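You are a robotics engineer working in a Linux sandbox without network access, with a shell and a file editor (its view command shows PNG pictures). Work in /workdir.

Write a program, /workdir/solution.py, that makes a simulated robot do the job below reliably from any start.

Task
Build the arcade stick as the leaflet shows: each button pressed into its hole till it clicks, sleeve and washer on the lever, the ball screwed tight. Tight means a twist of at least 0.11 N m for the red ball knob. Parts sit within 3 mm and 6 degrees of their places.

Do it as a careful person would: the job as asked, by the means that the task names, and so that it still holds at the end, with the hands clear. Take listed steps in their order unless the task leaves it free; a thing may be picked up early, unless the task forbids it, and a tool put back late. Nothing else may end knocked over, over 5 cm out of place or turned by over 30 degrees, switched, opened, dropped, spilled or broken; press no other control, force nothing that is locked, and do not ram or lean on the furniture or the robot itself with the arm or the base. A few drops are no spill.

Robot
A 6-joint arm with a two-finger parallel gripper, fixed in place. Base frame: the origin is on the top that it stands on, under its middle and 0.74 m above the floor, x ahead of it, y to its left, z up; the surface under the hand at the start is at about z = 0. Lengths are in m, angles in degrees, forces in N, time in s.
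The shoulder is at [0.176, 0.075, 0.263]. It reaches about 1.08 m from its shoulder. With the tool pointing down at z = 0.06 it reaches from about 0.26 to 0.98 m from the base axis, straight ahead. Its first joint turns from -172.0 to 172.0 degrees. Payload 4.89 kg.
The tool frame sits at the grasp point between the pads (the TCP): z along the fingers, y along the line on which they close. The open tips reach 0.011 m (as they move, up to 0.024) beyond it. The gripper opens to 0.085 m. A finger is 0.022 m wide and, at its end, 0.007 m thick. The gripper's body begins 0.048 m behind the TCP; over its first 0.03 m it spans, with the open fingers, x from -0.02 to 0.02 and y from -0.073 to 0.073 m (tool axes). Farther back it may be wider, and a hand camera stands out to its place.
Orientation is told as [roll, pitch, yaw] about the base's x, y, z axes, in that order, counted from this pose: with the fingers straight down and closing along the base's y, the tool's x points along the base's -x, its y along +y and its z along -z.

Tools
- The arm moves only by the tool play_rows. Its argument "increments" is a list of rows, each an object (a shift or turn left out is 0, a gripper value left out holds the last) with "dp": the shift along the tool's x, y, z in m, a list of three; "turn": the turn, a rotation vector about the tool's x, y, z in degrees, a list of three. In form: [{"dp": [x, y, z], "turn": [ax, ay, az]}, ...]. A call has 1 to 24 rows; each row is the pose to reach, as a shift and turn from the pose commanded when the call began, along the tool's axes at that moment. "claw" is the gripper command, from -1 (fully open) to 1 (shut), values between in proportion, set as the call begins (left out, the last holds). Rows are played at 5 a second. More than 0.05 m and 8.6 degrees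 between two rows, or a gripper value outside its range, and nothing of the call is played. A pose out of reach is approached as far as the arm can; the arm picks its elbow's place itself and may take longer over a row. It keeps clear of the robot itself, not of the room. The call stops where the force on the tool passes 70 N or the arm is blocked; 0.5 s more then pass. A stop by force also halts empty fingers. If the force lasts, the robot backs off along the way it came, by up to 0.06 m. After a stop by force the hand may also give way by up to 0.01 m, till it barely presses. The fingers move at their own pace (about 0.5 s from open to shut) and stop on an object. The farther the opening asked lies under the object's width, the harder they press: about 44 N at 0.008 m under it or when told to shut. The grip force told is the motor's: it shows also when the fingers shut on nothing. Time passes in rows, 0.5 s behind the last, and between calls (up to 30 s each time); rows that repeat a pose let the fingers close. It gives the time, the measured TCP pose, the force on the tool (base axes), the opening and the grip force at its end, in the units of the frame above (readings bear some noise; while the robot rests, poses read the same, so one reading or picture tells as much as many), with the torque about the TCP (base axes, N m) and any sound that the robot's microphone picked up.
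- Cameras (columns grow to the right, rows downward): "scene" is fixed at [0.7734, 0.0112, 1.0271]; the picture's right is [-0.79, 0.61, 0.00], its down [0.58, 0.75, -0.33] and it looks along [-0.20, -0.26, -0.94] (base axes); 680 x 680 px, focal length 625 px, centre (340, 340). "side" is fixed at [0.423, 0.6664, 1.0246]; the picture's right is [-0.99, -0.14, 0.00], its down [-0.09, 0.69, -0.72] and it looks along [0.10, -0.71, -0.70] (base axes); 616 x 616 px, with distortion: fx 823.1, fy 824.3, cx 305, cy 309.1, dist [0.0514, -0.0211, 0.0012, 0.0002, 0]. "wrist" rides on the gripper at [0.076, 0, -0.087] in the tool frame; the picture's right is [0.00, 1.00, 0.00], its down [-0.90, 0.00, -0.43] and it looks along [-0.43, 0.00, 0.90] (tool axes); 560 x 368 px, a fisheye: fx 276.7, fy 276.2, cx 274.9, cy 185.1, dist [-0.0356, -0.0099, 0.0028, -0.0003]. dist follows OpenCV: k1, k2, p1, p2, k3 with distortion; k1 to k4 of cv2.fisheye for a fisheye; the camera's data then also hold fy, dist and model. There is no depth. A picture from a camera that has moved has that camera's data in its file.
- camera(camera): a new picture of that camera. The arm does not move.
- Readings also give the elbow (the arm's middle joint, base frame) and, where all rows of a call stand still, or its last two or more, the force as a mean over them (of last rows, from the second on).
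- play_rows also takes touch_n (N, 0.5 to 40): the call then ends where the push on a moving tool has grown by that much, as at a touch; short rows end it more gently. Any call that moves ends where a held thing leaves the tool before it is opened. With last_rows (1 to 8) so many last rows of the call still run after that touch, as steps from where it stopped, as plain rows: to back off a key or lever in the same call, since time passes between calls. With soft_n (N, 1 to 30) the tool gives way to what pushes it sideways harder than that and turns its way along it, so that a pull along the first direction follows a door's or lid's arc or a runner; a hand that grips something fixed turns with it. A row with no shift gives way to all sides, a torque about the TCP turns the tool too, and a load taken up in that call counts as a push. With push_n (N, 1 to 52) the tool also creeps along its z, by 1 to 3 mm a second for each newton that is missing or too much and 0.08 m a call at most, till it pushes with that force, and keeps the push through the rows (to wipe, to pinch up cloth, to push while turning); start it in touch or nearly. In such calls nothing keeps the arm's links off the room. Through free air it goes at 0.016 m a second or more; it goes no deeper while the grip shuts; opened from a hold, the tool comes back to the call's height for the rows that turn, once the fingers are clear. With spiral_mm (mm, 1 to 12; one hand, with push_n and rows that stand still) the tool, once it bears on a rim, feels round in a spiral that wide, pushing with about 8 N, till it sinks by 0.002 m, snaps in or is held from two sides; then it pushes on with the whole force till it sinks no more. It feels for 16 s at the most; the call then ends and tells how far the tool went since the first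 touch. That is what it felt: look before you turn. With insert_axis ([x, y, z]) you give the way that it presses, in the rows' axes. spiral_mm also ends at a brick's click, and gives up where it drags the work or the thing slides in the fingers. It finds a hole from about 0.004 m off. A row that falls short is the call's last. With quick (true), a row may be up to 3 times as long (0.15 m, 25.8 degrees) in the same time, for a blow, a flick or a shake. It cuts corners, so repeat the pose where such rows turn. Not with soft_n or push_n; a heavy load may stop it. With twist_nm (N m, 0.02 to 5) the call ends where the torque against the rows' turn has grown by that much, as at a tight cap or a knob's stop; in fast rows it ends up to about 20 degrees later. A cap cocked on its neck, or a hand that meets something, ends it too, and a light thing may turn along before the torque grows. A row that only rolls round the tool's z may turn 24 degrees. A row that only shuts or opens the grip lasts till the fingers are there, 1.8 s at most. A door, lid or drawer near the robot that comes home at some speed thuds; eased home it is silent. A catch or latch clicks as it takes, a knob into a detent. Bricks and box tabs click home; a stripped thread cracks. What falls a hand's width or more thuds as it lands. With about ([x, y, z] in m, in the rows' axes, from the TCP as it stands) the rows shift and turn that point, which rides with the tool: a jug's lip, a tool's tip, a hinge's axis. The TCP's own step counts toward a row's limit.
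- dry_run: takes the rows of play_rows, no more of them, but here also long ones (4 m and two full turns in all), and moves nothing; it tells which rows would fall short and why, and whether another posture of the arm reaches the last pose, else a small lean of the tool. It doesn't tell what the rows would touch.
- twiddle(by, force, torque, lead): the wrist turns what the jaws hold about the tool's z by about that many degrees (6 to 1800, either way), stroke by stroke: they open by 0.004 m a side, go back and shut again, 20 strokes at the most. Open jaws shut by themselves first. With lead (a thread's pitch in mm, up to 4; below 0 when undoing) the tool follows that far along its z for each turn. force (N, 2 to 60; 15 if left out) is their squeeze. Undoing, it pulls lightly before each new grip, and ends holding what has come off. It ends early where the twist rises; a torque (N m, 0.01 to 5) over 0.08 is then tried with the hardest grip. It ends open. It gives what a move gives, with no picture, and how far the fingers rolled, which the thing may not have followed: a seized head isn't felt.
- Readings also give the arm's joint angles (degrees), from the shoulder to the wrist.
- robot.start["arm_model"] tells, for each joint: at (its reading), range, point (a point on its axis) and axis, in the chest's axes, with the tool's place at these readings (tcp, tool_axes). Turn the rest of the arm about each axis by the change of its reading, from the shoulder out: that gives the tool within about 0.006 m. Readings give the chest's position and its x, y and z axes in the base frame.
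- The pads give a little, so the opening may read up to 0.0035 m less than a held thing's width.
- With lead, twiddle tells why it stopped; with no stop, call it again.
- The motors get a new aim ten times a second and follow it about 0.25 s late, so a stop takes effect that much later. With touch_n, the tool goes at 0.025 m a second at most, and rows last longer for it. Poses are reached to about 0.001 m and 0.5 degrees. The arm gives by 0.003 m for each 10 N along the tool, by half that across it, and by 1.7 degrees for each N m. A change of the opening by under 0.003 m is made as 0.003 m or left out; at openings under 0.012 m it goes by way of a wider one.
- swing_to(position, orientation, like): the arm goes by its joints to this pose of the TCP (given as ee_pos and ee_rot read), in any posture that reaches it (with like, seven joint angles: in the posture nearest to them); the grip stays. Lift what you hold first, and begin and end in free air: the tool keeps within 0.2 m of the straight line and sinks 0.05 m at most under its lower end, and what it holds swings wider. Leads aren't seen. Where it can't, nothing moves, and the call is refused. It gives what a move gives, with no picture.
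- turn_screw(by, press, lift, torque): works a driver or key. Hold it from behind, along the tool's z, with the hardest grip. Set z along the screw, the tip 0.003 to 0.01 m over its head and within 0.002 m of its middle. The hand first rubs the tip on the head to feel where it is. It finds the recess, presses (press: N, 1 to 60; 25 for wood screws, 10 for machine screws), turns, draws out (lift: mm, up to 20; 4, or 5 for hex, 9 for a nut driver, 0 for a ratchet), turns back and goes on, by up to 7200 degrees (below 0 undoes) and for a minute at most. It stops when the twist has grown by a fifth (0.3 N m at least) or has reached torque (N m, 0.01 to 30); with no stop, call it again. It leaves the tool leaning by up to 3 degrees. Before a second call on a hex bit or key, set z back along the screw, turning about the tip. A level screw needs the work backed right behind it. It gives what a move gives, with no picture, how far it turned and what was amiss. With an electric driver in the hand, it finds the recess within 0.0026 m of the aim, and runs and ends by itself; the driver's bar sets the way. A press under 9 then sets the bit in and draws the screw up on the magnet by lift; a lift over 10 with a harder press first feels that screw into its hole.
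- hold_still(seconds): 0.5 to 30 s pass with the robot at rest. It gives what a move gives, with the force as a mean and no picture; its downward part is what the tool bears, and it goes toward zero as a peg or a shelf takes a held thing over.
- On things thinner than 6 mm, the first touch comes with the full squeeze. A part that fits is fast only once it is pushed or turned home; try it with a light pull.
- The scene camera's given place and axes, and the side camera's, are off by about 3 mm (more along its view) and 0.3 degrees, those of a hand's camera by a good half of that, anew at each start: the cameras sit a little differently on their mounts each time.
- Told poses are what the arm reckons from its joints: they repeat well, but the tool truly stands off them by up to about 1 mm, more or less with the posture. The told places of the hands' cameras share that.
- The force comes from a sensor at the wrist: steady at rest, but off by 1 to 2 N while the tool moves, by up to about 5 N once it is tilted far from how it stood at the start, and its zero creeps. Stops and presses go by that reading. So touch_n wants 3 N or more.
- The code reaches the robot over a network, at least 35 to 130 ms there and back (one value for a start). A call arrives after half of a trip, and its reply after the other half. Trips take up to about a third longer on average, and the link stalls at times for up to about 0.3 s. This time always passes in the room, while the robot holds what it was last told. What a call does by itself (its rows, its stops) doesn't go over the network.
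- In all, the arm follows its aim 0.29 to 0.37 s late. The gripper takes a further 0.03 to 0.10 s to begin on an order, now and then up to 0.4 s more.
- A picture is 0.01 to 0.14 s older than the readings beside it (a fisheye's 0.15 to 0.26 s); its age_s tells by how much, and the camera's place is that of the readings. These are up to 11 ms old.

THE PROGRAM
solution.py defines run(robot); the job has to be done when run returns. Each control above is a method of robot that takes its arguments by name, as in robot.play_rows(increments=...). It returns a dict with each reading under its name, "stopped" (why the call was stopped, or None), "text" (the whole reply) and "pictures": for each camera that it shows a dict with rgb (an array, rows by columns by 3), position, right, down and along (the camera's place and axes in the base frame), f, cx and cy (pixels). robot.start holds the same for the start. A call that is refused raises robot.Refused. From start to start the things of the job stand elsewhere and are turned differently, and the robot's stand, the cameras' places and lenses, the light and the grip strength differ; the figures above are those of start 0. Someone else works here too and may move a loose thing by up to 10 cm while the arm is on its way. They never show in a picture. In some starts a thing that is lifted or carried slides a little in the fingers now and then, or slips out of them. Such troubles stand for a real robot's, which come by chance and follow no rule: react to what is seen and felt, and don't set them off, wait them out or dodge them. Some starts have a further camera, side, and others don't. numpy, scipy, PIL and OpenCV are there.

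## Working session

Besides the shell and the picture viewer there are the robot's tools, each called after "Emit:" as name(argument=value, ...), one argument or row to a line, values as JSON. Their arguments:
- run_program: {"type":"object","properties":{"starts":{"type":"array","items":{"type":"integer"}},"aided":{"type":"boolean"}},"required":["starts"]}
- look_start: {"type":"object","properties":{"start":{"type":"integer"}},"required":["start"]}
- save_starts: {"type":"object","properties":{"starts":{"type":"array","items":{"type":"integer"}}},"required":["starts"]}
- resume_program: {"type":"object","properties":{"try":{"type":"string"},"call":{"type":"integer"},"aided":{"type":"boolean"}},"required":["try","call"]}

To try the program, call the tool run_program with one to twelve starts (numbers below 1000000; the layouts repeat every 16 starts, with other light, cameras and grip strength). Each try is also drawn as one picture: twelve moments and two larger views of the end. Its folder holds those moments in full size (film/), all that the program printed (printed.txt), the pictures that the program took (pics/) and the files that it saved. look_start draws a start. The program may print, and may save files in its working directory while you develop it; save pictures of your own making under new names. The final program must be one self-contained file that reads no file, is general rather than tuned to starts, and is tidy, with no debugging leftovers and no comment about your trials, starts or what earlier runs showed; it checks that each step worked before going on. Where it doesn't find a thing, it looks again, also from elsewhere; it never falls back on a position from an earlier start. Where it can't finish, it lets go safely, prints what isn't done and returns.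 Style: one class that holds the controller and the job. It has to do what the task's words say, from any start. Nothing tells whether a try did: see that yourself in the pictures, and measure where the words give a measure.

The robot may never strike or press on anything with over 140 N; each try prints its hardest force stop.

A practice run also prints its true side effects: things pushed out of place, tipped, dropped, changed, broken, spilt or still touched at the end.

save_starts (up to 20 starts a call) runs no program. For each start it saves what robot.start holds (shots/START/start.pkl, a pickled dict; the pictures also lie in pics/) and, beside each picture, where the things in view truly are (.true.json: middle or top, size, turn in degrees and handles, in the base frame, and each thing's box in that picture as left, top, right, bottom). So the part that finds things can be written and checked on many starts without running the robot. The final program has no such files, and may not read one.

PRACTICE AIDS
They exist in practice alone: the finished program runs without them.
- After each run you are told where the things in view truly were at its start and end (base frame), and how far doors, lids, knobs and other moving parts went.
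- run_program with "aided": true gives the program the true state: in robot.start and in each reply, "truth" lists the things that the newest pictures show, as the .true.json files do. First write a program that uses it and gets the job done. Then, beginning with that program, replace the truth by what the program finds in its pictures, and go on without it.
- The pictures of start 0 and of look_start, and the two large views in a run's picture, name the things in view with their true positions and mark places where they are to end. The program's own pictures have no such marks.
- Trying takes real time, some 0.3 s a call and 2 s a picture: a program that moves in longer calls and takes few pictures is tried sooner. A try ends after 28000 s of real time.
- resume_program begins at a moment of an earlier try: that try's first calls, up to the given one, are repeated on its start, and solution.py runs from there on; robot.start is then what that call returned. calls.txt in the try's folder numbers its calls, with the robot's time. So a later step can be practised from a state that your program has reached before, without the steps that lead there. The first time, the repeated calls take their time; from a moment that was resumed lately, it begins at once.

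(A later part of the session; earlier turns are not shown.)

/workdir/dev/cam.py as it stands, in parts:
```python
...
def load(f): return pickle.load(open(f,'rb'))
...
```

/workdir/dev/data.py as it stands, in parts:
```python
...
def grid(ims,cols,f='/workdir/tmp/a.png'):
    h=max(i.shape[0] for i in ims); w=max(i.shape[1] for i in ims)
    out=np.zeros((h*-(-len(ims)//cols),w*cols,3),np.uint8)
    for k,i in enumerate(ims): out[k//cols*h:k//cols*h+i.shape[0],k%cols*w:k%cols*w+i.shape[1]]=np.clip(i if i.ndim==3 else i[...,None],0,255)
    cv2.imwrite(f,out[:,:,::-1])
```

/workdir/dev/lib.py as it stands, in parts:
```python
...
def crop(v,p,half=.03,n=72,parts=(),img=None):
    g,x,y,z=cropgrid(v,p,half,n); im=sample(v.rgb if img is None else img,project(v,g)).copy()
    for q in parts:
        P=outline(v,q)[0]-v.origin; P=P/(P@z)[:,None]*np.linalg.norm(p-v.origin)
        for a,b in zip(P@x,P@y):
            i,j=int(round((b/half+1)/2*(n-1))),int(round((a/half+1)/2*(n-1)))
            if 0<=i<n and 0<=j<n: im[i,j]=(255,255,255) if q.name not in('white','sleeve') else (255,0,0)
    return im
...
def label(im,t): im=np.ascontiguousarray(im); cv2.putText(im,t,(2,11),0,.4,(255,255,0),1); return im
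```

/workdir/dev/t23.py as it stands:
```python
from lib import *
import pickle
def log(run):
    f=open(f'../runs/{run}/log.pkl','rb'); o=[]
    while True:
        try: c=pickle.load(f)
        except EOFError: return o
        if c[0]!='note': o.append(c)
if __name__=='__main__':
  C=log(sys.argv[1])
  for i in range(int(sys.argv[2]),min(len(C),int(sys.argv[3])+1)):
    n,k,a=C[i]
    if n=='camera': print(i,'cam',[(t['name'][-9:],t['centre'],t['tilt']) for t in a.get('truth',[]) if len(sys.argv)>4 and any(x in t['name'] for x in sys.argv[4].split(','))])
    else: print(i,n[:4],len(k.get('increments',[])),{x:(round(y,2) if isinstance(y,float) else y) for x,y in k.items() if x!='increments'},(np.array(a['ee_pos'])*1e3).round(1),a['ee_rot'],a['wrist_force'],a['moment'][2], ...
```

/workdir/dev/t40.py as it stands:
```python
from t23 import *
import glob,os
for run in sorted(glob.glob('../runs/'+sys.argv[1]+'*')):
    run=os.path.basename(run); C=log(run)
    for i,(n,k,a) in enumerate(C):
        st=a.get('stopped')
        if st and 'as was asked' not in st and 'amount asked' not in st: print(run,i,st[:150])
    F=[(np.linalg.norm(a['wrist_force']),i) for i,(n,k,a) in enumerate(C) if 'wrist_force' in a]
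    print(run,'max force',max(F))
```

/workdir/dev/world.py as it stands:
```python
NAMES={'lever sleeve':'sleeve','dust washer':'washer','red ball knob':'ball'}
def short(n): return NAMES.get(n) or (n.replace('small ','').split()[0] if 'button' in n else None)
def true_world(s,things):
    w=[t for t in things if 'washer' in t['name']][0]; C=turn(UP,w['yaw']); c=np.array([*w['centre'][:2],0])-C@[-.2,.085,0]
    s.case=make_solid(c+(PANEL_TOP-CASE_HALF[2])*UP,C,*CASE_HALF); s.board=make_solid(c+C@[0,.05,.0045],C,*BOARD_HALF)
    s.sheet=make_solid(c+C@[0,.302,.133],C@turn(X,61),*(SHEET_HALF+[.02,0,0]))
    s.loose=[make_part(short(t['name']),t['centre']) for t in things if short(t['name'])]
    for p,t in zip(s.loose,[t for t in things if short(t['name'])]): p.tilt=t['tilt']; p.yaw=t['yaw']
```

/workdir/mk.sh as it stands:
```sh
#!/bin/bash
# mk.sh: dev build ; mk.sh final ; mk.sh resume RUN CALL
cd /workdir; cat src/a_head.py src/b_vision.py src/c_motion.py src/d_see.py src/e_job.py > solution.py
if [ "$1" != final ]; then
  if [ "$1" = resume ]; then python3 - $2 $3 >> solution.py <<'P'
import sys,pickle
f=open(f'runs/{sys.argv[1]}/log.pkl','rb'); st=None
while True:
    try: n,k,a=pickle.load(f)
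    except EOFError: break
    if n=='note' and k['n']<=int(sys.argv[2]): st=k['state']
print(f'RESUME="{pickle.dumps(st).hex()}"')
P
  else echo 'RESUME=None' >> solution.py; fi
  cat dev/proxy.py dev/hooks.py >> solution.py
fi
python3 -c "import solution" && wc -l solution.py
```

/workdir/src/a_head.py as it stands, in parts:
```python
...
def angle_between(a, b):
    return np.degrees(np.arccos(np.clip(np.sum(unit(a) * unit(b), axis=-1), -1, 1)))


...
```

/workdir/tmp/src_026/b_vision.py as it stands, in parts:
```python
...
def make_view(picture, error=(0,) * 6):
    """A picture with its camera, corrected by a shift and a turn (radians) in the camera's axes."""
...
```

Emit:
run_program(
  starts=[320004,320009,3208,3214,48003,771200],
  aided=true,
)

```text
start 320004: the program ran to its end; ended at 946 s after 558 calls; force stops 0; side effects: none; picture: runs/029_start320004/film.png
truly, at the start (base frame, m): lever sleeve middle [0.11, -0.741, 0.021], turned -180.0 degrees; dust washer middle [0.208, -0.799, 0.018], turned 90.0 degrees; red arcade button middle [0.425, -0.41, 0.016], turned 138.0 degrees; blue arcade button middle [0.205, -0.851, 0.025], turned 72.0 degrees; yellow arcade button middle [0.35, -0.951, 0.016], turned 40.0 degrees; green arcade button middle [0.118, -0.297, 0.025], turned 80.0 degrees; yellow arcade button middle [0.284, -0.399, 0.025], turned -90.0 degrees; green arcade button middle [0.489, -0.882, 0.016], turned 84.0 degrees; red arcade button middle [0.283, -0.799, 0.025], turned -90.0 degrees; blue arcade button middle [0.354, -0.247, 0.016], turned -47.0 degrees; small white arcade button middle [0.097, -0.401, 0.025], turned 152.0 degrees; small orange arcade button middle [0.143, -0.869, 0.025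], turned 5.0 degrees; red ball knob middle [0.271, -0.323, 0.025], turned -62.0 degrees; arcade stick leaflet middle [-0.038, -0.596, 0.133], turned 89.0 degrees
truly, at the end (base frame, m): lever sleeve middle [0.298, -0.688, 0.076], turned -168.0 degrees; dust washer middle [0.299, -0.688, 0.065], turned 104.0 degrees; red arcade button middle [0.311, -0.533, 0.058], turned 89.0 degrees; blue arcade button middle [0.27, -0.568, 0.058], turned 22.0 degrees; yellow arcade button middle [0.325, -0.613, 0.058], turned -97.0 degrees; green arcade button middle [0.276, -0.488, 0.058], turned 170.0 degrees; yellow arcade button middle [0.27, -0.528, 0.058], turned -106.0 degrees; green arcade button middle [0.311, -0.573, 0.058], turned 144.0 degrees; red arcade button middle [0.284, -0.608, 0.058], turned -87.0 degrees; blue arcade button middle [0.317, -0.493, 0.058], turned -47.0 degrees; small white arcade button middle [0.224, -0.55, 0.058], turned 169.0 degrees; small orange arcade button middle [0.224, -0.51, 0.058], turned -27.0 degrees; red ball knob middle [0.299, -0.688, 0.104], turned -62.0 degrees; arcade stick case middle [0.294, -0.6, 0.053], turned 90.0 degrees; arcade work board middle [0.243, -0.6, 0.011], turned 90.0 degrees; arcade stick leaflet middle [-0.038, -0.596, 0.133], turned 89.0 degrees
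Step 9 (red): it has moved.
The arcade stick is built.
done 13 calls 558 robot 946s real 938s cpu 114s

start 320009: the program ran to its end; ended at 982 s after 588 calls; force stops 0; side effects: none; picture: runs/029_start320009/film.png
truly, at the start (base frame, m): lever sleeve middle [0.441, -0.259, 0.021], turned 150.0 degrees; dust washer middle [0.34, -0.25, 0.018], turned -90.0 degrees; red arcade button middle [0.103, -0.671, 0.016], turned 116.0 degrees; blue arcade button middle [0.427, -0.177, 0.025], turned -105.0 degrees; yellow arcade button middle [0.002, -0.232, 0.016], turned 31.0 degrees; green arcade button middle [0.423, -0.689, 0.025], turned 147.0 degrees; yellow arcade button middle [0.386, -0.57, 0.025], turned 1.0 degrees; green arcade button middle [0.246, -0.132, 0.025], turned -9.0 degrees; red arcade button middle [0.405, -0.331, 0.025], turned -120.0 degrees; blue arcade button middle [0.183, -0.808, 0.016], turned 62.0 degrees; small white arcade button middle [0.446, -0.49, 0.025], turned 34.0 degrees; small orange arcade button middle [0.287, -0.196, 0.025], turned -26.0 degrees; red ball knob middle [0.331, -0.877, 0.016], turned -1.0 degrees; arcade stick case middle [0.255, -0.45, 0.053], turned -90.0 degrees; arcade work board middle [0.305, -0.45, 0.011], turned -90.0 degrees; arcade stick leaflet middle [0.585, -0.464, 0.133], turned -89.0 degrees
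truly, at the end (base frame, m): dust washer middle [0.251, -0.362, 0.065], turned -106.0 degrees; red arcade button middle [0.238, -0.517, 0.058], turned 88.0 degrees; blue arcade button middle [0.279, -0.482, 0.058], turned 74.0 degrees; yellow arcade button middle [0.224, -0.437, 0.058], turned 102.0 degrees; green arcade button middle [0.238, -0.477, 0.058], turned 105.0 degrees; yellow arcade button middle [0.279, -0.522, 0.058], turned 78.0 degrees; green arcade button middle [0.273, -0.562, 0.058], turned 96.0 degrees; red arcade button middle [0.265, -0.442, 0.058], turned -138.0 degrees; blue arcade button middle [0.232, -0.557, 0.058], turned -168.0 degrees; small white arcade button middle [0.325, -0.5, 0.058], turned 20.0 degrees; small orange arcade button middle [0.325, -0.54, 0.058], turned 31.0 degrees; red ball knob middle [0.25, -0.362, 0.104], turned -105.0 degrees; arcade stick case middle [0.255, -0.45, 0.053], turned -90.0 degrees; arcade work board middle [0.305, -0.45, 0.011], turned -90.0 degrees; arcade stick leaflet middle [0.585, -0.464, 0.133], turned -89.0 degrees
The arcade stick is built.
done 13 calls 588 robot 982s real 967s cpu 94s

start 3208: the program ran to its end; ended at 1052 s after 652 calls; force stops 0; side effects: none; picture: runs/029_start3208/film.png
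truly, at the start (base frame, m): lever sleeve middle [0.633, -0.359, 0.021], turned 92.0 degrees; dust washer middle [0.8, -0.29, 0.018], turned -180.0 degrees; red arcade button middle [0.234, -0.109, 0.016], turned -40.0 degrees; blue arcade button middle [0.87, -0.215, 0.025], turned 0.0 degrees; yellow arcade button middle [0.92, -0.008, 0.016], turned 121.0 degrees; green arcade button middle [0.363, -0.364, 0.025], turned -30.0 degrees; yellow arcade button middle [0.462, -0.391, 0.025], turned 103.0 degrees; green arcade button middle [0.762, -0.042, 0.016], turned -99.0 degrees; red arcade button middle [0.8, -0.215, 0.025], turned 0.0 degrees; blue arcade button middle [0.426, 0.02, 0.016], turned 132.0 degrees; small white arcade button middle [0.414, -0.348, 0.025], turned -4.0 degrees; small orange arcade button middle [0.875, -0.428, 0.013], turned -38.0 degrees; red ball knob middle [0.19, -0.328, 0.017], turned 118.0 degrees; arcade stick case middle [0.6, -0.205, 0.053], turned 180.0 degrees; arcade work board middle [0.6, -0.255, 0.011], turned 180.0 degrees
truly, at the end (base frame, m): lever sleeve middle [0.689, -0.2, 0.076], turned 107.0 degrees; dust washer middle [0.688, -0.2, 0.065], turned 180.0 degrees; red arcade button middle [0.534, -0.188, 0.058], turned -9.0 degrees; blue arcade button middle [0.569, -0.229, 0.058], turned 2.0 degrees; yellow arcade button middle [0.614, -0.174, 0.058], turned 82.0 degrees; green arcade button middle [0.574, -0.188, 0.058], turned 43.0 degrees; yellow arcade button middle [0.529, -0.229, 0.058], turned 44.0 degrees; green arcade button middle [0.489, -0.223, 0.058], turned -115.0 degrees; red arcade button middle [0.609, -0.215, 0.058], turned -14.0 degrees; blue arcade button middle [0.494, -0.182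, 0.058], turned 85.0 degrees; small white arcade button middle [0.551, -0.275, 0.058], turned 7.0 degrees; small orange arcade button middle [0.511, -0.275, 0.058], turned -122.0 degrees; red ball knob middle [0.689, -0.2, 0.104], turned 131.0 degrees; arcade stick case middle [0.601, -0.205, 0.053], turned -180.0 degrees; arcade work board middle [0.6, -0.255, 0.011], turned 180.0 degrees; arcade stick leaflet middle [0.602, -0.535, 0.133], turned -179.0 degrees
The arcade stick is built.
done 13 calls 652 robot 1052s real 1029s cpu 101s

start 3214: the program ran to its end; ended at 1023 s after 588 calls; force stops 0; side effects: none; picture: runs/029_start3214/film.png
truly, at the start (base frame, m): lever sleeve middle [0.545, -0.357, 0.021], turned -59.0 degrees; dust washer middle [0.8, -0.29, 0.018], turned 180.0 degrees; red arcade button middle [0.256, -0.138, 0.016], turned -124.0 degrees; blue arcade button middle [0.943, -0.244, 0.016], turned 82.0 degrees; yellow arcade button middle [0.806, -0.119, 0.025], turned 79.0 degrees; green arcade button middle [0.364, -0.375, 0.025], turned 70.0 degrees; yellow arcade button middle [0.44, -0.381, 0.025], turned 54.0 degrees; green arcade button middle [0.767, -0.066, 0.016], turned 81.0 degrees; red arcade button middle [0.781, -0.351, 0.025], turned -114.0 degrees; blue arcade button middle [0.401, -0.135, 0.025], turned -129.0 degrees; small white arcade button middle [0.615, -0.35, 0.025], turned 162.0 degrees; small orange arcade button middle [0.903, -0.373, 0.025], turned 111.0 degrees; red ball knob middle [0.282, -0.338, 0.025], turned -73.0 degrees
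truly, at the end (base frame, m): lever sleeve middle [0.689, -0.201, 0.076], turned -44.0 degrees; dust washer middle [0.689, -0.2, 0.065], turned -180.0 degrees; red arcade button middle [0.534, -0.189, 0.058], turned -153.0 degrees; blue arcade button middle [0.494, -0.183, 0.058], turned 148.0 degrees; yellow arcade button middle [0.529, -0.23, 0.058], turned 49.0 degrees; green arcade button middle [0.574, -0.189, 0.058], turned 160.0 degrees; yellow arcade button middle [0.614, -0.175, 0.058], turned 29.0 degrees; green arcade button middle [0.489, -0.224, 0.058], turned 23.0 degrees; red arcade button middle [0.609, -0.216, 0.058], turned -113.0 degrees; blue arcade button middle [0.569, -0.23, 0.058], turned -102.0 degrees; small white arcade button middle [0.551, -0.276, 0.058], turned 160.0 degrees; small orange arcade button middle [0.511, -0.276, 0.058], turned 98.0 degrees; red ball knob middle [0.689, -0.2, 0.104], turned -125.0 degrees; arcade stick case middle [0.601, -0.206, 0.053], turned -180.0 degrees; arcade work board middle [0.6, -0.255, 0.011], turned 180.0 degrees; arcade stick leaflet middle [0.609, -0.538, 0.133], turned -179.0 degrees
The arcade stick is built.
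done 13 calls 588 robot 1023s real 983s cpu 95s

start 48003: the program ran to its end; ended at 950 s after 560 calls; force stops 0; side effects: none; picture: runs/029_start48003/film.png
truly, at the start (base frame, m): lever sleeve middle [0.655, -0.445, 0.021], turned -178.0 degrees; dust washer middle [0.75, -0.34, 0.018], turned -180.0 degrees; red arcade button middle [0.359, -0.073, 0.016], turned 31.0 degrees; blue arcade button middle [0.829, -0.445, 0.025], turned -77.0 degrees; yellow arcade button middle [0.682, -0.094, 0.016], turned -142.0 degrees; green arcade button middle [0.196, -0.348, 0.016], turned 56.0 degrees; yellow arcade button middle [0.483, -0.39, 0.025], turned 156.0 degrees; green arcade button middle [0.762, -0.106, 0.016], turned -63.0 degrees; red arcade button middle [0.641, -0.395, 0.025], turned 166.0 degrees; blue arcade button middle [0.353, -0.13, 0.016], turned -178.0 degrees; small white arcade button middle [0.339, -0.294, 0.025], turned 118.0 degrees; small orange arcade button middle [0.861, -0.383, 0.025], turned 62.0 degrees; red ball knob middle [0.272, -0.401, 0.025], turned 173.0 degrees; arcade stick case middle [0.55, -0.255, 0.053], turned 180.0 degrees
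truly, at the end (base frame, m): lever sleeve middle [0.638, -0.25, 0.076], turned -163.0 degrees; dust washer middle [0.639, -0.25, 0.065], turned -180.0 degrees; red arcade button middle [0.483, -0.239, 0.058], turned -34.0 degrees; blue arcade button middle [0.443, -0.233, 0.058], turned 163.0 degrees; yellow arcade button middle [0.563, -0.224, 0.058], turned 129.0 degrees; green arcade button middle [0.523, -0.238, 0.058], turned 113.0 degrees; yellow arcade button middle [0.478, -0.28, 0.058], turned -127.0 degrees; green arcade button middle [0.438, -0.274, 0.058], turned -122.0 degrees; red arcade button middle [0.558, -0.265, 0.058], turned 165.0 degrees; blue arcade button middle [0.518, -0.279, 0.058], turned -16.0 degrees; small white arcade button middle [0.501, -0.325, 0.058], turned 130.0 degrees; small orange arcade button middle [0.461, -0.326, 0.058], turned 29.0 degrees; red ball knob middle [0.638, -0.25, 0.104], turned -142.0 degrees; arcade stick case middle [0.55, -0.255, 0.053], turned -180.0 degrees; arcade work board middle [0.55, -0.306, 0.011], turned 180.0 degrees; arcade stick leaflet middle [0.564, -0.588, 0.133], turned 178.0 degrees
The arcade stick is built.
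done 13 calls 560 robot 950s real 897s cpu 90s

start 771200: the program ran to its end; ended at 829 s after 480 calls; force stops 0; side effects: none; picture: runs/029_start771200/film.png
truly, at the start (base frame, m): lever sleeve middle [0.595, -0.501, 0.021], turned 176.0 degrees; dust washer middle [0.643, -0.488, 0.018], turned 135.0 degrees; red arcade button middle [0.598, 0.047, 0.016], turned 161.0 degrees; blue arcade button middle [0.733, -0.56, 0.025], turned 149.0 degrees; yellow arcade button middle [0.706, -0.423, 0.025], turned -86.0 degrees; green arcade button middle [0.364, -0.103, 0.025], turned -45.0 degrees; yellow arcade button middle [0.405, -0.317, 0.025], turned 125.0 degrees; green arcade button middle [0.795, -0.403, 0.025], turned 23.0 degrees; red arcade button middle [0.499, -0.429, 0.025], turned -12.0 degrees; blue arcade button middle [0.349, 0.009, 0.016], turned -133.0 degrees; small white arcade button middle [0.315, -0.326, 0.025], turned -142.0 degrees; small orange arcade button middle [0.631, -0.626, 0.025], turned -110.0 degrees; red ball knob middle [0.244, -0.218, 0.025], turned 24.0 degrees; arcade stick case middle [0.562, -0.286, 0.053], turned 135.0 degrees; arcade work board middle [0.527, -0.322, 0.011], turned 135.0 degrees; arcade stick leaflet middle [0.329, -0.52, 0.133], turned 135.0 degrees
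truly, at the end (base frame, m): lever sleeve middle [0.628, -0.345, 0.076], turned -169.0 degrees; dust washer middle [0.628, -0.345, 0.065], turned 134.0 degrees; red arcade button middle [0.527, -0.227, 0.058], turned 79.0 degrees; blue arcade button middle [0.523, -0.281, 0.058], turned 30.0 degrees; yellow arcade button middle [0.594, -0.274, 0.058], turned -144.0 degrees; green arcade button middle [0.471, -0.22, 0.058], turned 106.0 degrees; yellow arcade button middle [0.495, -0.253, 0.058], turned -160.0 degrees; green arcade button middle [0.555, -0.255, 0.058], turned -10.0 degrees; red arcade button middle [0.561, -0.299, 0.058], turned 1.0 degrees; blue arcade button middle [0.503, -0.195, 0.058], turned -28.0 degrees; small white arcade button middle [0.478, -0.301, 0.058], turned -125.0 degrees; small orange arcade button middle [0.449, -0.272, 0.058], turned -19.0 degrees; red ball knob middle [0.628, -0.345, 0.104], turned 41.0 degrees; arcade stick case middle [0.562, -0.287, 0.053], turned 135.0 degrees; arcade work board middle [0.527, -0.322, 0.011], turned 135.0 degrees; arcade stick leaflet middle [0.329, -0.52, 0.133], turned 135.0 degrees
The arcade stick is built.
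done 13 calls 480 robot 829s real 825s cpu 76s
```

```bash
cd /workdir/dev; python3 - <<'P'
import sys; sys.argv=['x']
from t23 import *
import glob,os
for r in sorted(glob.glob('../runs/029_*')):
    r=os.path.basename(r); C=log(r); o=[]; sl=None; tilts={}
    for i,(n,k,a) in enumerate(C):
        for t in a.get('truth',[]):
            if 'sleeve' in t['name']: sl=(i,t['centre'],t['tilt'])
        if i>len(C)-34 and n=='hold_still':
            b=[t for t in a.get('truth',[]) if 'ball' in t['name']]
            o.append('%.2f/%s'%(a['moment'][2],int(b[0]['yaw']) if b else '?'))
    print(r,' '.join(o),'| sleeve',sl,'| sounds',{str(a.get('heard')) for n,k,a in C}, 'max tilt',max(t['tilt'] for t in C[-1][2]['truth'] if 'leaflet' not in t['name']))
P
python3 t40.py 029; cat > t54.py <<'P'
from lib import *
import glob
ims=[]
for j in sorted(glob.glob('../runs/027_start320009/pics/*_wrist.json'))[-26:]:
    c=json.load(open(j)); p=np.array([.25,-.362,.08]); d=p-np.array(c['position'])
    if np.linalg.norm(d)>.3 or angle_between(d,np.array(c['along']))>35: continue
    c['rgb']=cv2.imread(j[:-4]+'png')[...,::-1].copy(); v=make_view(c); ims.append(label(crop(v,p,.045,240),j[-14:-11]))
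grid(ims[-10:],5)
P
python3 t54.py && cp ../tmp/a.png ../tmp/sleeve9.png
```

```text
029_start320004 0.00/146 -0.02/-178 -0.20/-55 0.16/-57 0.13/-60 0.16/-62 0.32/-62 0.02/-62 | sleeve (558, [0.298, -0.688, 0.076], 0) | sounds {'snap', 'None'} max tilt 0
029_start320009 0.01/-131 -0.15/-94 0.20/-96 0.21/-99 0.19/-101 0.18/-104 0.42/-105 0.04/-105 | sleeve (588, [0.25, -0.362, 0.076], 0) | sounds {'snap', 'None'} max tilt 0
029_start3208 0.00/-20 0.03/16 -0.12/142 0.11/140 0.10/137 0.13/135 0.10/133 0.15/131 0.38/131 0.00/131 | sleeve (652, [0.689, -0.2, 0.076], 0) | sounds {'snap', 'None'} max tilt 0
029_start3214 0.04/84 0.05/120 0.05/156 -0.10/-118 0.24/-120 0.23/-123 0.20/-125 0.37/-125 0.16/-125 | sleeve (588, [0.689, -0.201, 0.076], 0) | sounds {'snap', 'None'} max tilt 0
029_start48003 0.00/100 -0.12/-132 0.14/-134 0.18/-136 0.15/-138 0.13/-141 0.27/-142 0.22/-142 0.19/-142 0.41/-142 0.11/-142 | sleeve (560, [0.638, -0.25, 0.076], 0) | sounds {'snap', 'None'} max tilt 0
029_start771200 0.00/-146 -0.01/-111 -0.02/-74 -0.20/49 0.17/48 0.19/45 0.15/43 0.31/41 -0.04/41 | sleeve (480, [0.628, -0.345, 0.076], 0) | sounds {'snap', 'None'} max tilt 0
029_start320004 max force (np.float64(40.33187325180917), 345)
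029_start320009 max force (np.float64(38.854343386550745), 90)
029_start3208 max force (np.float64(35.70448151142934), 193)
029_start3214 max force (np.float64(40.170262632947775), 240)
029_start48003 max force (np.float64(38.22930812871193), 394)
029_start771200 max force (np.float64(38.315271106962044), 114)
```

View /workdir/tmp/sleeve9.png

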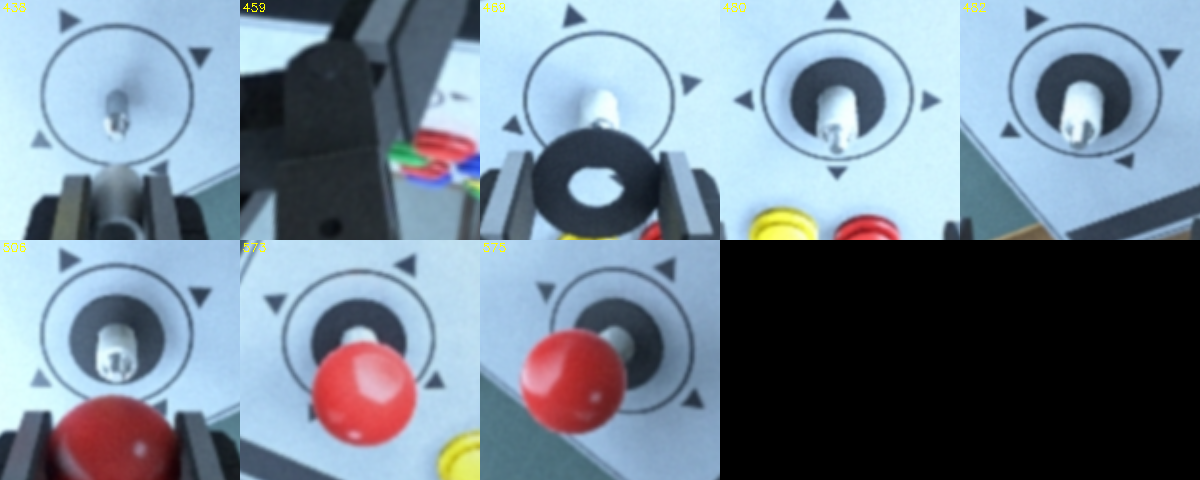

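```bash
cd /workdir; ./mk.sh final; awk 'length>120' solution.py; grep -c "truth\|pickle\|open(" solution.py; cp solution.py tmp/final_030.py; diff tmp/final_026.py solution.py
```

```text
1541 solution.py
0
33c33
< TIGHT = 0.2  # N m, well over the 0.11 that the task asks for
---
> TIGHT = 0.27  # N m: over the 0.11 that the task asks for by far more than the noise of a reading
1458c1458
<             for nudge in range(9 if stopped else 0):
---
>             for nudge in range(13 if stopped else 0):
1462c1462
<                 if nudge == 4:
---
>                 if nudge == 7:
1464c1464
<                 self.roll_to(min(self.joints[5] + 3, last + 10), 2)
---
>                 self.roll_to(min(self.joints[5] + 2.5, last + 10), 2)
```

Emit:
run_program(
  starts=[560000,560001,560002,560003,560004,560005,560006,560007],
  aided=false,
)

```text
start 560000: the program ran to its end; ended at 803 s after 485 calls; force stops 0; side effects: none; picture: runs/030_start560000/film.png
truly, at the start (base frame, m): lever sleeve middle [0.595, -0.501, 0.021], turned 176.0 degrees; dust washer middle [0.643, -0.488, 0.018], turned 135.0 degrees; red arcade button middle [0.598, 0.047, 0.016], turned 161.0 degrees; blue arcade button middle [0.733, -0.56, 0.025], turned 149.0 degrees; yellow arcade button middle [0.706, -0.423, 0.025], turned -86.0 degrees; green arcade button middle [0.364, -0.103, 0.025], turned -45.0 degrees; yellow arcade button middle [0.405, -0.317, 0.025], turned 125.0 degrees; green arcade button middle [0.795, -0.403, 0.025], turned 23.0 degrees; red arcade button middle [0.499, -0.429, 0.025], turned -12.0 degrees; blue arcade button middle [0.349, 0.009, 0.016], turned -133.0 degrees; small white arcade button middle [0.315, -0.326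, 0.025], turned -142.0 degrees; small orange arcade button middle [0.631, -0.626, 0.025], turned -110.0 degrees; red ball knob middle [0.244, -0.218, 0.025], turned 24.0 degrees; arcade stick leaflet middle [0.329, -0.52, 0.133], turned 135.0 degrees
truly, at the end (base frame, m): lever sleeve middle [0.628, -0.347, 0.076], turned -169.0 degrees; dust washer middle [0.628, -0.346, 0.065], turned 149.0 degrees; red arcade button middle [0.527, -0.228, 0.058], turned 115.0 degrees; blue arcade button middle [0.523, -0.282, 0.058], turned 30.0 degrees; yellow arcade button middle [0.594, -0.275, 0.058], turned -36.0 degrees; green arcade button middle [0.471, -0.221, 0.058], turned -45.0 degrees; yellow arcade button middle [0.495, -0.253, 0.058], turned -160.0 degrees; green arcade button middle [0.556, -0.256, 0.058], turned -13.0 degrees; red arcade button middle [0.561, -0.3, 0.058], turned 2.0 degrees; blue arcade button middle [0.503, -0.195, 0.058], turned -62.0 degrees; small white arcade button middle [0.478, -0.301, 0.058], turned -123.0 degrees; small orange arcade button middle [0.449, -0.273, 0.058], turned -122.0 degrees; red ball knob middle [0.628, -0.346, 0.104], turned 99.0 degrees; arcade stick case middle [0.563, -0.287, 0.053], turned 135.0 degrees; arcade work board middle [0.527, -0.322, 0.011], turned 135.0 degrees; arcade stick leaflet middle [0.329, -0.52, 0.133], turned 135.0 degrees
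The arcade stick is built.

start 560001: the program ran to its end; ended at 971 s after 563 calls; force stops 0; side effects: none; picture: runs/030_start560001/film.png
truly, at the start (base frame, m): lever sleeve middle [0.746, -0.276, 0.021], turned 5.0 degrees; dust washer middle [0.8, -0.24, 0.018], turned -180.0 degrees; red arcade button middle [0.399, 0.006, 0.016], turned 158.0 degrees; blue arcade button middle [0.858, -0.216, 0.025], turned -25.0 degrees; yellow arcade button middle [0.711, 0.094, 0.016], turned -25.0 degrees; green arcade button middle [0.336, -0.317, 0.025], turned 174.0 degrees; yellow arcade button middle [0.492, -0.296, 0.025], turned -177.0 degrees; green arcade button middle [0.861, -0.152, 0.025], turned -177.0 degrees; red arcade button middle [0.8, -0.165, 0.025], turned 0.0 degrees; blue arcade button middle [0.406, 0.083, 0.016], turned -116.0 degrees; small white arcade button middle [0.443, -0.323, 0.025], turned -83.0 degrees; small orange arcade button middle [0.915, -0.294, 0.025], turned 154.0 degrees; red ball knob middle [0.322, -0.194, 0.025], turned -134.0 degrees; arcade stick leaflet middle [0.61, -0.484, 0.133], turned -180.0 degrees; arcade stick case middle [0.6, -0.155, 0.053], turned 180.0 degrees; arcade work board middle [0.6, -0.205, 0.011], turned 180.0 degrees
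truly, at the end (base frame, m): lever sleeve middle [0.689, -0.151, 0.076], turned 4.0 degrees; dust washer middle [0.689, -0.15, 0.065], turned 180.0 degrees; red arcade button middle [0.534, -0.139, 0.058], turned 163.0 degrees; blue arcade button middle [0.569, -0.18, 0.058], turned -103.0 degrees; yellow arcade button middle [0.614, -0.124, 0.058], turned 6.0 degrees; green arcade button middle [0.489, -0.174, 0.058], turned -151.0 degrees; yellow arcade button middle [0.529, -0.18, 0.058], turned 103.0 degrees; green arcade button middle [0.574, -0.139, 0.058], turned -161.0 degrees; red arcade button middle [0.609, -0.165, 0.058], turned -2.0 degrees; blue arcade button middle [0.494, -0.133, 0.058], turned -156.0 degrees; small white arcade button middle [0.551, -0.226, 0.058], turned -72.0 degrees; small orange arcade button middle [0.511, -0.226, 0.058], turned 98.0 degrees; red ball knob middle [0.689, -0.15, 0.104], turned -88.0 degrees; arcade stick case middle [0.601, -0.155, 0.053], turned -180.0 degrees; arcade work board middle [0.601, -0.206, 0.011], turned 180.0 degrees; arcade stick leaflet middle [0.61, -0.484, 0.133], turned -180.0 degrees
Step 3 (red): stopped in row 6: the held thing left the tool; the commanded pose is now the measured one.
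The arcade stick is built.

start 560002: the program ran to its end; ended at 1039 s after 587 calls; force stops 0; side effects: none; picture: runs/030_start560002/film.png
truly, at the start (base frame, m): lever sleeve middle [0.619, -0.365, 0.021], turned -156.0 degrees; dust washer middle [0.8, -0.29, 0.018], turned -180.0 degrees; red arcade button middle [0.353, -0.068, 0.016], turned 34.0 degrees; blue arcade button middle [0.949, -0.349, 0.016], turned 53.0 degrees; yellow arcade button middle [0.919, -0.175, 0.025], turned -169.0 degrees; green arcade button middle [0.255, -0.233, 0.016], turned 106.0 degrees; yellow arcade button middle [0.529, -0.341, 0.025], turned -34.0 degrees; green arcade button middle [0.811, -0.204, 0.025], turned 175.0 degrees; red arcade button middle [0.801, -0.395, 0.025], turned -165.0 degrees; blue arcade button middle [0.385, -0.157, 0.025], turned 172.0 degrees; small white arcade button middle [0.422, -0.318, 0.025], turned 164.0 degrees; small orange arcade button middle [0.885, -0.224, 0.025], turned -87.0 degrees; red ball knob middle [0.364, -0.319, 0.025], turned -79.0 degrees; arcade stick case middle [0.6, -0.205, 0.053], turned 180.0 degrees; arcade work board middle [0.6, -0.255, 0.011], turned 180.0 degrees
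truly, at the end (base frame, m): lever sleeve middle [0.688, -0.201, 0.076], turned -139.0 degrees; dust washer middle [0.689, -0.202, 0.065], turned -180.0 degrees; red arcade button middle [0.608, -0.216, 0.058], turned -100.0 degrees; blue arcade button middle [0.493, -0.183, 0.058], turned 117.0 degrees; yellow arcade button middle [0.613, -0.175, 0.058], turned -94.0 degrees; green arcade button middle [0.573, -0.189, 0.058], turned -129.0 degrees; yellow arcade button middle [0.528, -0.23, 0.058], turned 27.0 degrees; green arcade button middle [0.488, -0.224, 0.058], turned 154.0 degrees; red arcade button middle [0.533, -0.189, 0.058], turned -163.0 degrees; blue arcade button middle [0.568, -0.23, 0.058], turned -162.0 degrees; small white arcade button middle [0.55, -0.276, 0.058], turned 177.0 degrees; small orange arcade button middle [0.51, -0.276, 0.058], turned 136.0 degrees; red ball knob middle [0.688, -0.201, 0.104], turned 40.0 degrees; arcade stick case middle [0.6, -0.206, 0.053], turned 180.0 degrees; arcade work board middle [0.6, -0.255, 0.011], turned -180.0 degrees; arcade stick leaflet middle [0.582, -0.528, 0.133], turned 180.0 degrees
The arcade stick is built.

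start 560003: the program ran to its end; ended at 916 s after 534 calls; force stops 0; side effects: none; picture: runs/030_start560003/film.png
truly, at the start (base frame, m): lever sleeve middle [0.655, -0.445, 0.021], turned -178.0 degrees; dust washer middle [0.75, -0.34, 0.018], turned -180.0 degrees; red arcade button middle [0.359, -0.073, 0.016], turned 31.0 degrees; blue arcade button middle [0.829, -0.445, 0.025], turned -77.0 degrees; yellow arcade button middle [0.682, -0.094, 0.016], turned -142.0 degrees; green arcade button middle [0.196, -0.348, 0.016], turned 56.0 degrees; yellow arcade button middle [0.483, -0.39, 0.025], turned 156.0 degrees; green arcade button middle [0.762, -0.106, 0.016], turned -63.0 degrees; red arcade button middle [0.641, -0.395, 0.025], turned 166.0 degrees; blue arcade button middle [0.353, -0.13, 0.016], turned -178.0 degrees; small white arcade button middle [0.339, -0.294, 0.025], turned 118.0 degrees; small orange arcade button middle [0.861, -0.383, 0.025], turned 62.0 degrees; red ball knob middle [0.272, -0.401, 0.025], turned 173.0 degrees; arcade stick case middle [0.55, -0.255, 0.053], turned 180.0 degrees; arcade work board middle [0.55, -0.305, 0.011], turned 180.0 degrees; arcade stick leaflet middle [0.564, -0.588, 0.133], turned 178.0 degrees
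truly, at the end (base frame, m): lever sleeve middle [0.639, -0.25, 0.076], turned -164.0 degrees; dust washer middle [0.639, -0.25, 0.065], turned -180.0 degrees; red arcade button middle [0.483, -0.239, 0.058], turned -30.0 degrees; blue arcade button middle [0.443, -0.233, 0.058], turned -104.0 degrees; yellow arcade button middle [0.479, -0.28, 0.058], turned 125.0 degrees; green arcade button middle [0.523, -0.238, 0.058], turned 116.0 degrees; yellow arcade button middle [0.563, -0.224, 0.058], turned 154.0 degrees; green arcade button middle [0.439, -0.274, 0.058], turned -76.0 degrees; red arcade button middle [0.559, -0.265, 0.058], turned 165.0 degrees; blue arcade button middle [0.519, -0.279, 0.058], turned -85.0 degrees; small white arcade button middle [0.501, -0.326, 0.058], turned 135.0 degrees; small orange arcade button middle [0.461, -0.326, 0.058], turned 13.0 degrees; red ball knob middle [0.638, -0.25, 0.104], turned -111.0 degrees; arcade stick case middle [0.55, -0.255, 0.053], turned -180.0 degrees; arcade work board middle [0.55, -0.306, 0.011], turned 180.0 degrees; arcade stick leaflet middle [0.564, -0.588, 0.133], turned 178.0 degrees
The arcade stick is built.

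start 560004: the program ran to its end; ended at 998 s after 578 calls; force stops 0; side effects: none; picture: runs/030_start560004/film.png
truly, at the start (base frame, m): lever sleeve middle [0.112, -0.742, 0.021], turned -180.0 degrees; dust washer middle [0.21, -0.8, 0.018], turned 90.0 degrees; red arcade button middle [0.426, -0.411, 0.016], turned 138.0 degrees; blue arcade button middle [0.207, -0.852, 0.025], turned 72.0 degrees; yellow arcade button middle [0.351, -0.951, 0.016], turned 40.0 degrees; green arcade button middle [0.119, -0.298, 0.025], turned 80.0 degrees; yellow arcade button middle [0.285, -0.4, 0.025], turned -90.0 degrees; green arcade button middle [0.49, -0.883, 0.016], turned 84.0 degrees; red arcade button middle [0.285, -0.8, 0.025], turned -90.0 degrees; blue arcade button middle [0.355, -0.248, 0.016], turned -47.0 degrees; small white arcade button middle [0.098, -0.402, 0.025], turned 152.0 degrees; small orange arcade button middle [0.145, -0.87, 0.025], turned 5.0 degrees; red ball knob middle [0.272, -0.324, 0.025], turned -62.0 degrees; arcade stick case middle [0.295, -0.6, 0.053], turned 90.0 degrees
truly, at the end (base frame, m): lever sleeve middle [0.3, -0.689, 0.076], turned -170.0 degrees; dust washer middle [0.3, -0.69, 0.065], turned 105.0 degrees; red arcade button middle [0.312, -0.534, 0.058], turned 29.0 degrees; blue arcade button middle [0.271, -0.569, 0.058], turned 26.0 degrees; yellow arcade button middle [0.326, -0.614, 0.058], turned -77.0 degrees; green arcade button middle [0.312, -0.574, 0.058], turned 68.0 degrees; yellow arcade button middle [0.271, -0.529, 0.058], turned -104.0 degrees; green arcade button middle [0.277, -0.489, 0.058], turned 115.0 degrees; red arcade button middle [0.285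, -0.609, 0.058], turned -88.0 degrees; blue arcade button middle [0.318, -0.494, 0.058], turned -16.0 degrees; small white arcade button middle [0.225, -0.551, 0.058], turned 170.0 degrees; small orange arcade button middle [0.225, -0.511, 0.058], turned -30.0 degrees; red ball knob middle [0.3, -0.689, 0.104], turned -63.0 degrees; arcade stick case middle [0.295, -0.601, 0.053], turned 90.0 degrees; arcade work board middle [0.245, -0.601, 0.011], turned 90.0 degrees; arcade stick leaflet middle [-0.037, -0.597, 0.133], turned 89.0 degrees
Step 11 (sleeve): it has moved.
The arcade stick is built.

start 560005: the program ran to its end; ended at 899 s after 521 calls; force stops 0; side effects: none; picture: runs/030_start560005/film.png
truly, at the start (base frame, m): lever sleeve middle [0.59, -0.367, 0.021], turned -95.0 degrees; dust washer middle [0.8, -0.29, 0.018], turned -180.0 degrees; red arcade button middle [0.318, -0.185, 0.025], turned 172.0 degrees; blue arcade button middle [0.849, -0.227, 0.025], turned 172.0 degrees; yellow arcade button middle [0.728, -0.013, 0.016], turned -62.0 degrees; green arcade button middle [0.374, -0.392, 0.025], turned -50.0 degrees; yellow arcade button middle [0.523, -0.34, 0.025], turned 79.0 degrees; green arcade button middle [0.901, -0.153, 0.025], turned -135.0 degrees; red arcade button middle [0.714, -0.404, 0.025], turned 158.0 degrees; blue arcade button middle [0.344, -0.035, 0.016], turned -62.0 degrees; small white arcade button middle [0.449, -0.353, 0.025], turned 130.0 degrees; small orange arcade button middle [0.89, -0.327, 0.025], turned 160.0 degrees; red ball knob middle [0.284, -0.255, 0.025], turned 133.0 degrees; arcade stick case middle [0.6, -0.205, 0.053], turned 180.0 degrees; arcade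 stick leaflet middle [0.59, -0.538, 0.133], turned 180.0 degrees; arcade work board middle [0.6, -0.255, 0.011], turned 180.0 degrees
truly, at the end (base frame, m): lever sleeve middle [0.688, -0.2, 0.076], turned -82.0 degrees; dust washer middle [0.687, -0.201, 0.065], turned 180.0 degrees; red arcade button middle [0.608, -0.215, 0.058], turned -157.0 degrees; blue arcade button middle [0.493, -0.182, 0.058], turned 128.0 degrees; yellow arcade button middle [0.613, -0.174, 0.058], turned -34.0 degrees; green arcade button middle [0.488, -0.223, 0.058], turned -6.0 degrees; yellow arcade button middle [0.528, -0.229, 0.058], turned 121.0 degrees; green arcade button middle [0.573, -0.188, 0.058], turned -123.0 degrees; red arcade button middle [0.533, -0.188, 0.058], turned 161.0 degrees; blue arcade button middle [0.568, -0.229, 0.058], turned -143.0 degrees; small white arcade button middle [0.55, -0.275, 0.058], turned 144.0 degrees; small orange arcade button middle [0.51, -0.275, 0.058], turned 27.0 degrees; red ball knob middle [0.688, -0.2, 0.104], turned 118.0 degrees; arcade stick case middle [0.6, -0.205, 0.053], turned -180.0 degrees; arcade work board middle [0.6, -0.255, 0.011], turned -180.0 degrees; arcade stick leaflet middle [0.59, -0.538, 0.133], turned 180.0 degrees
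The arcade stick is built.

start 560006: the program ran to its end; ended at 907 s after 541 calls; force stops 0; side effects: none; picture: runs/030_start560006/film.png
truly, at the start (base frame, m): lever sleeve middle [0.571, -0.36, 0.021], turned 117.0 degrees; dust washer middle [0.8, -0.29, 0.018], turned 180.0 degrees; red arcade button middle [0.255, -0.122, 0.016], turned 81.0 degrees; blue arcade button middle [0.897, -0.312, 0.025], turned -22.0 degrees; yellow arcade button middle [0.898, -0.15, 0.025], turned 117.0 degrees; green arcade button middle [0.326, -0.254, 0.025], turned 79.0 degrees; yellow arcade button middle [0.4, -0.215, 0.025], turned 0.0 degrees; green arcade button middle [0.706, -0.018, 0.016], turned -53.0 degrees; red arcade button middle [0.66, -0.36, 0.025], turned -34.0 degrees; blue arcade button middle [0.373, -0.146, 0.025], turned -6.0 degrees; small white arcade button middle [0.414, -0.33, 0.025], turned -27.0 degrees; small orange arcade button middle [0.89, -0.384, 0.025], turned -25.0 degrees; red ball knob middle [0.29, -0.358, 0.025], turned 100.0 degrees
truly, at the end (base frame, m): lever sleeve middle [0.689, -0.201, 0.076], turned 130.0 degrees; dust washer middle [0.689, -0.202, 0.065], turned -180.0 degrees; red arcade button middle [0.534, -0.188, 0.058], turned 118.0 degrees; blue arcade button middle [0.569, -0.229, 0.058], turned -67.0 degrees; yellow arcade button middle [0.614, -0.174, 0.058], turned 27.0 degrees; green arcade button middle [0.489, -0.223, 0.058], turned 107.0 degrees; yellow arcade button middle [0.529, -0.229, 0.058], turned -12.0 degrees; green arcade button middle [0.574, -0.188, 0.058], turned -108.0 degrees; red arcade button middle [0.609, -0.215, 0.058], turned -22.0 degrees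; blue arcade button middle [0.494, -0.182, 0.058], turned 10.0 degrees; small white arcade button middle [0.551, -0.275, 0.058], turned -11.0 degrees; small orange arcade button middle [0.511, -0.275, 0.058], turned -57.0 degrees; red ball knob middle [0.689, -0.2, 0.104], turned 71.0 degrees; arcade stick case middle [0.601, -0.205, 0.053], turned 180.0 degrees; arcade work board middle [0.6, -0.255, 0.011], turned 180.0 degrees; arcade stick leaflet middle [0.618, -0.524, 0.133], turned -179.0 degrees
The arcade stick is built.

start 560007: the program ran to its end; ended at 1060 s after 647 calls; force stops 0; side effects: none; picture: runs/030_start560007/film.png
truly, at the start (base frame, m): lever sleeve middle [0.794, -0.422, 0.007], turned 180.0 degrees; dust washer middle [0.8, -0.29, 0.018], turned -180.0 degrees; red arcade button middle [0.422, 0.002, 0.016], turned 89.0 degrees; blue arcade button middle [0.855, -0.441, 0.016], turned -16.0 degrees; yellow arcade button middle [0.785, 0.012, 0.016], turned 73.0 degrees; green arcade button middle [0.357, -0.322, 0.025], turned -15.0 degrees; yellow arcade button middle [0.548, -0.366, 0.025], turned -65.0 degrees; green arcade button middle [0.852, -0.019, 0.016], turned 110.0 degrees; red arcade button middle [0.746, -0.375, 0.025], turned -134.0 degrees; blue arcade button middle [0.304, -0.138, 0.025], turned 175.0 degrees; small white arcade button middle [0.603, -0.373, 0.025], turned 166.0 degrees; small orange arcade button middle [0.963, -0.34, 0.013], turned -120.0 degrees; red ball knob middle [0.176, -0.331, 0.016], turned -124.0 degrees; arcade stick case middle [0.6, -0.205, 0.053], turned -180.0 degrees; arcade stick leaflet middle [0.603, -0.536, 0.133], turned -179.0 degrees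; arcade work board middle [0.6, -0.255, 0.011], turned -180.0 degrees
truly, at the end (base frame, m): lever sleeve middle [0.689, -0.202, 0.076], turned 106.0 degrees; dust washer middle [0.689, -0.202, 0.065], turned 180.0 degrees; red arcade button middle [0.533, -0.189, 0.058], turned 10.0 degrees; blue arcade button middle [0.493, -0.183, 0.058], turned -133.0 degrees; yellow arcade button middle [0.613, -0.175, 0.058], turned 100.0 degrees; green arcade button middle [0.488, -0.224, 0.058], turned 31.0 degrees; yellow arcade button middle [0.528, -0.23, 0.058], turned -124.0 degrees; green arcade button middle [0.573, -0.189, 0.058], turned 68.0 degrees; red arcade button middle [0.608, -0.216, 0.058], turned -133.0 degrees; blue arcade button middle [0.568, -0.23, 0.058], turned -171.0 degrees; small white arcade button middle [0.55, -0.276, 0.058], turned 168.0 degrees; small orange arcade button middle [0.51, -0.276, 0.058], turned 33.0 degrees; red ball knob middle [0.688, -0.201, 0.104], turned 131.0 degrees; arcade stick case middle [0.6, -0.206, 0.053], turned 180.0 degrees; arcade work board middle [0.6, -0.255, 0.011], turned 180.0 degrees; arcade stick leaflet middle [0.603, -0.536, 0.133], turned -179.0 degrees
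Step 13 (ball): it has moved.
The arcade stick is built.
```

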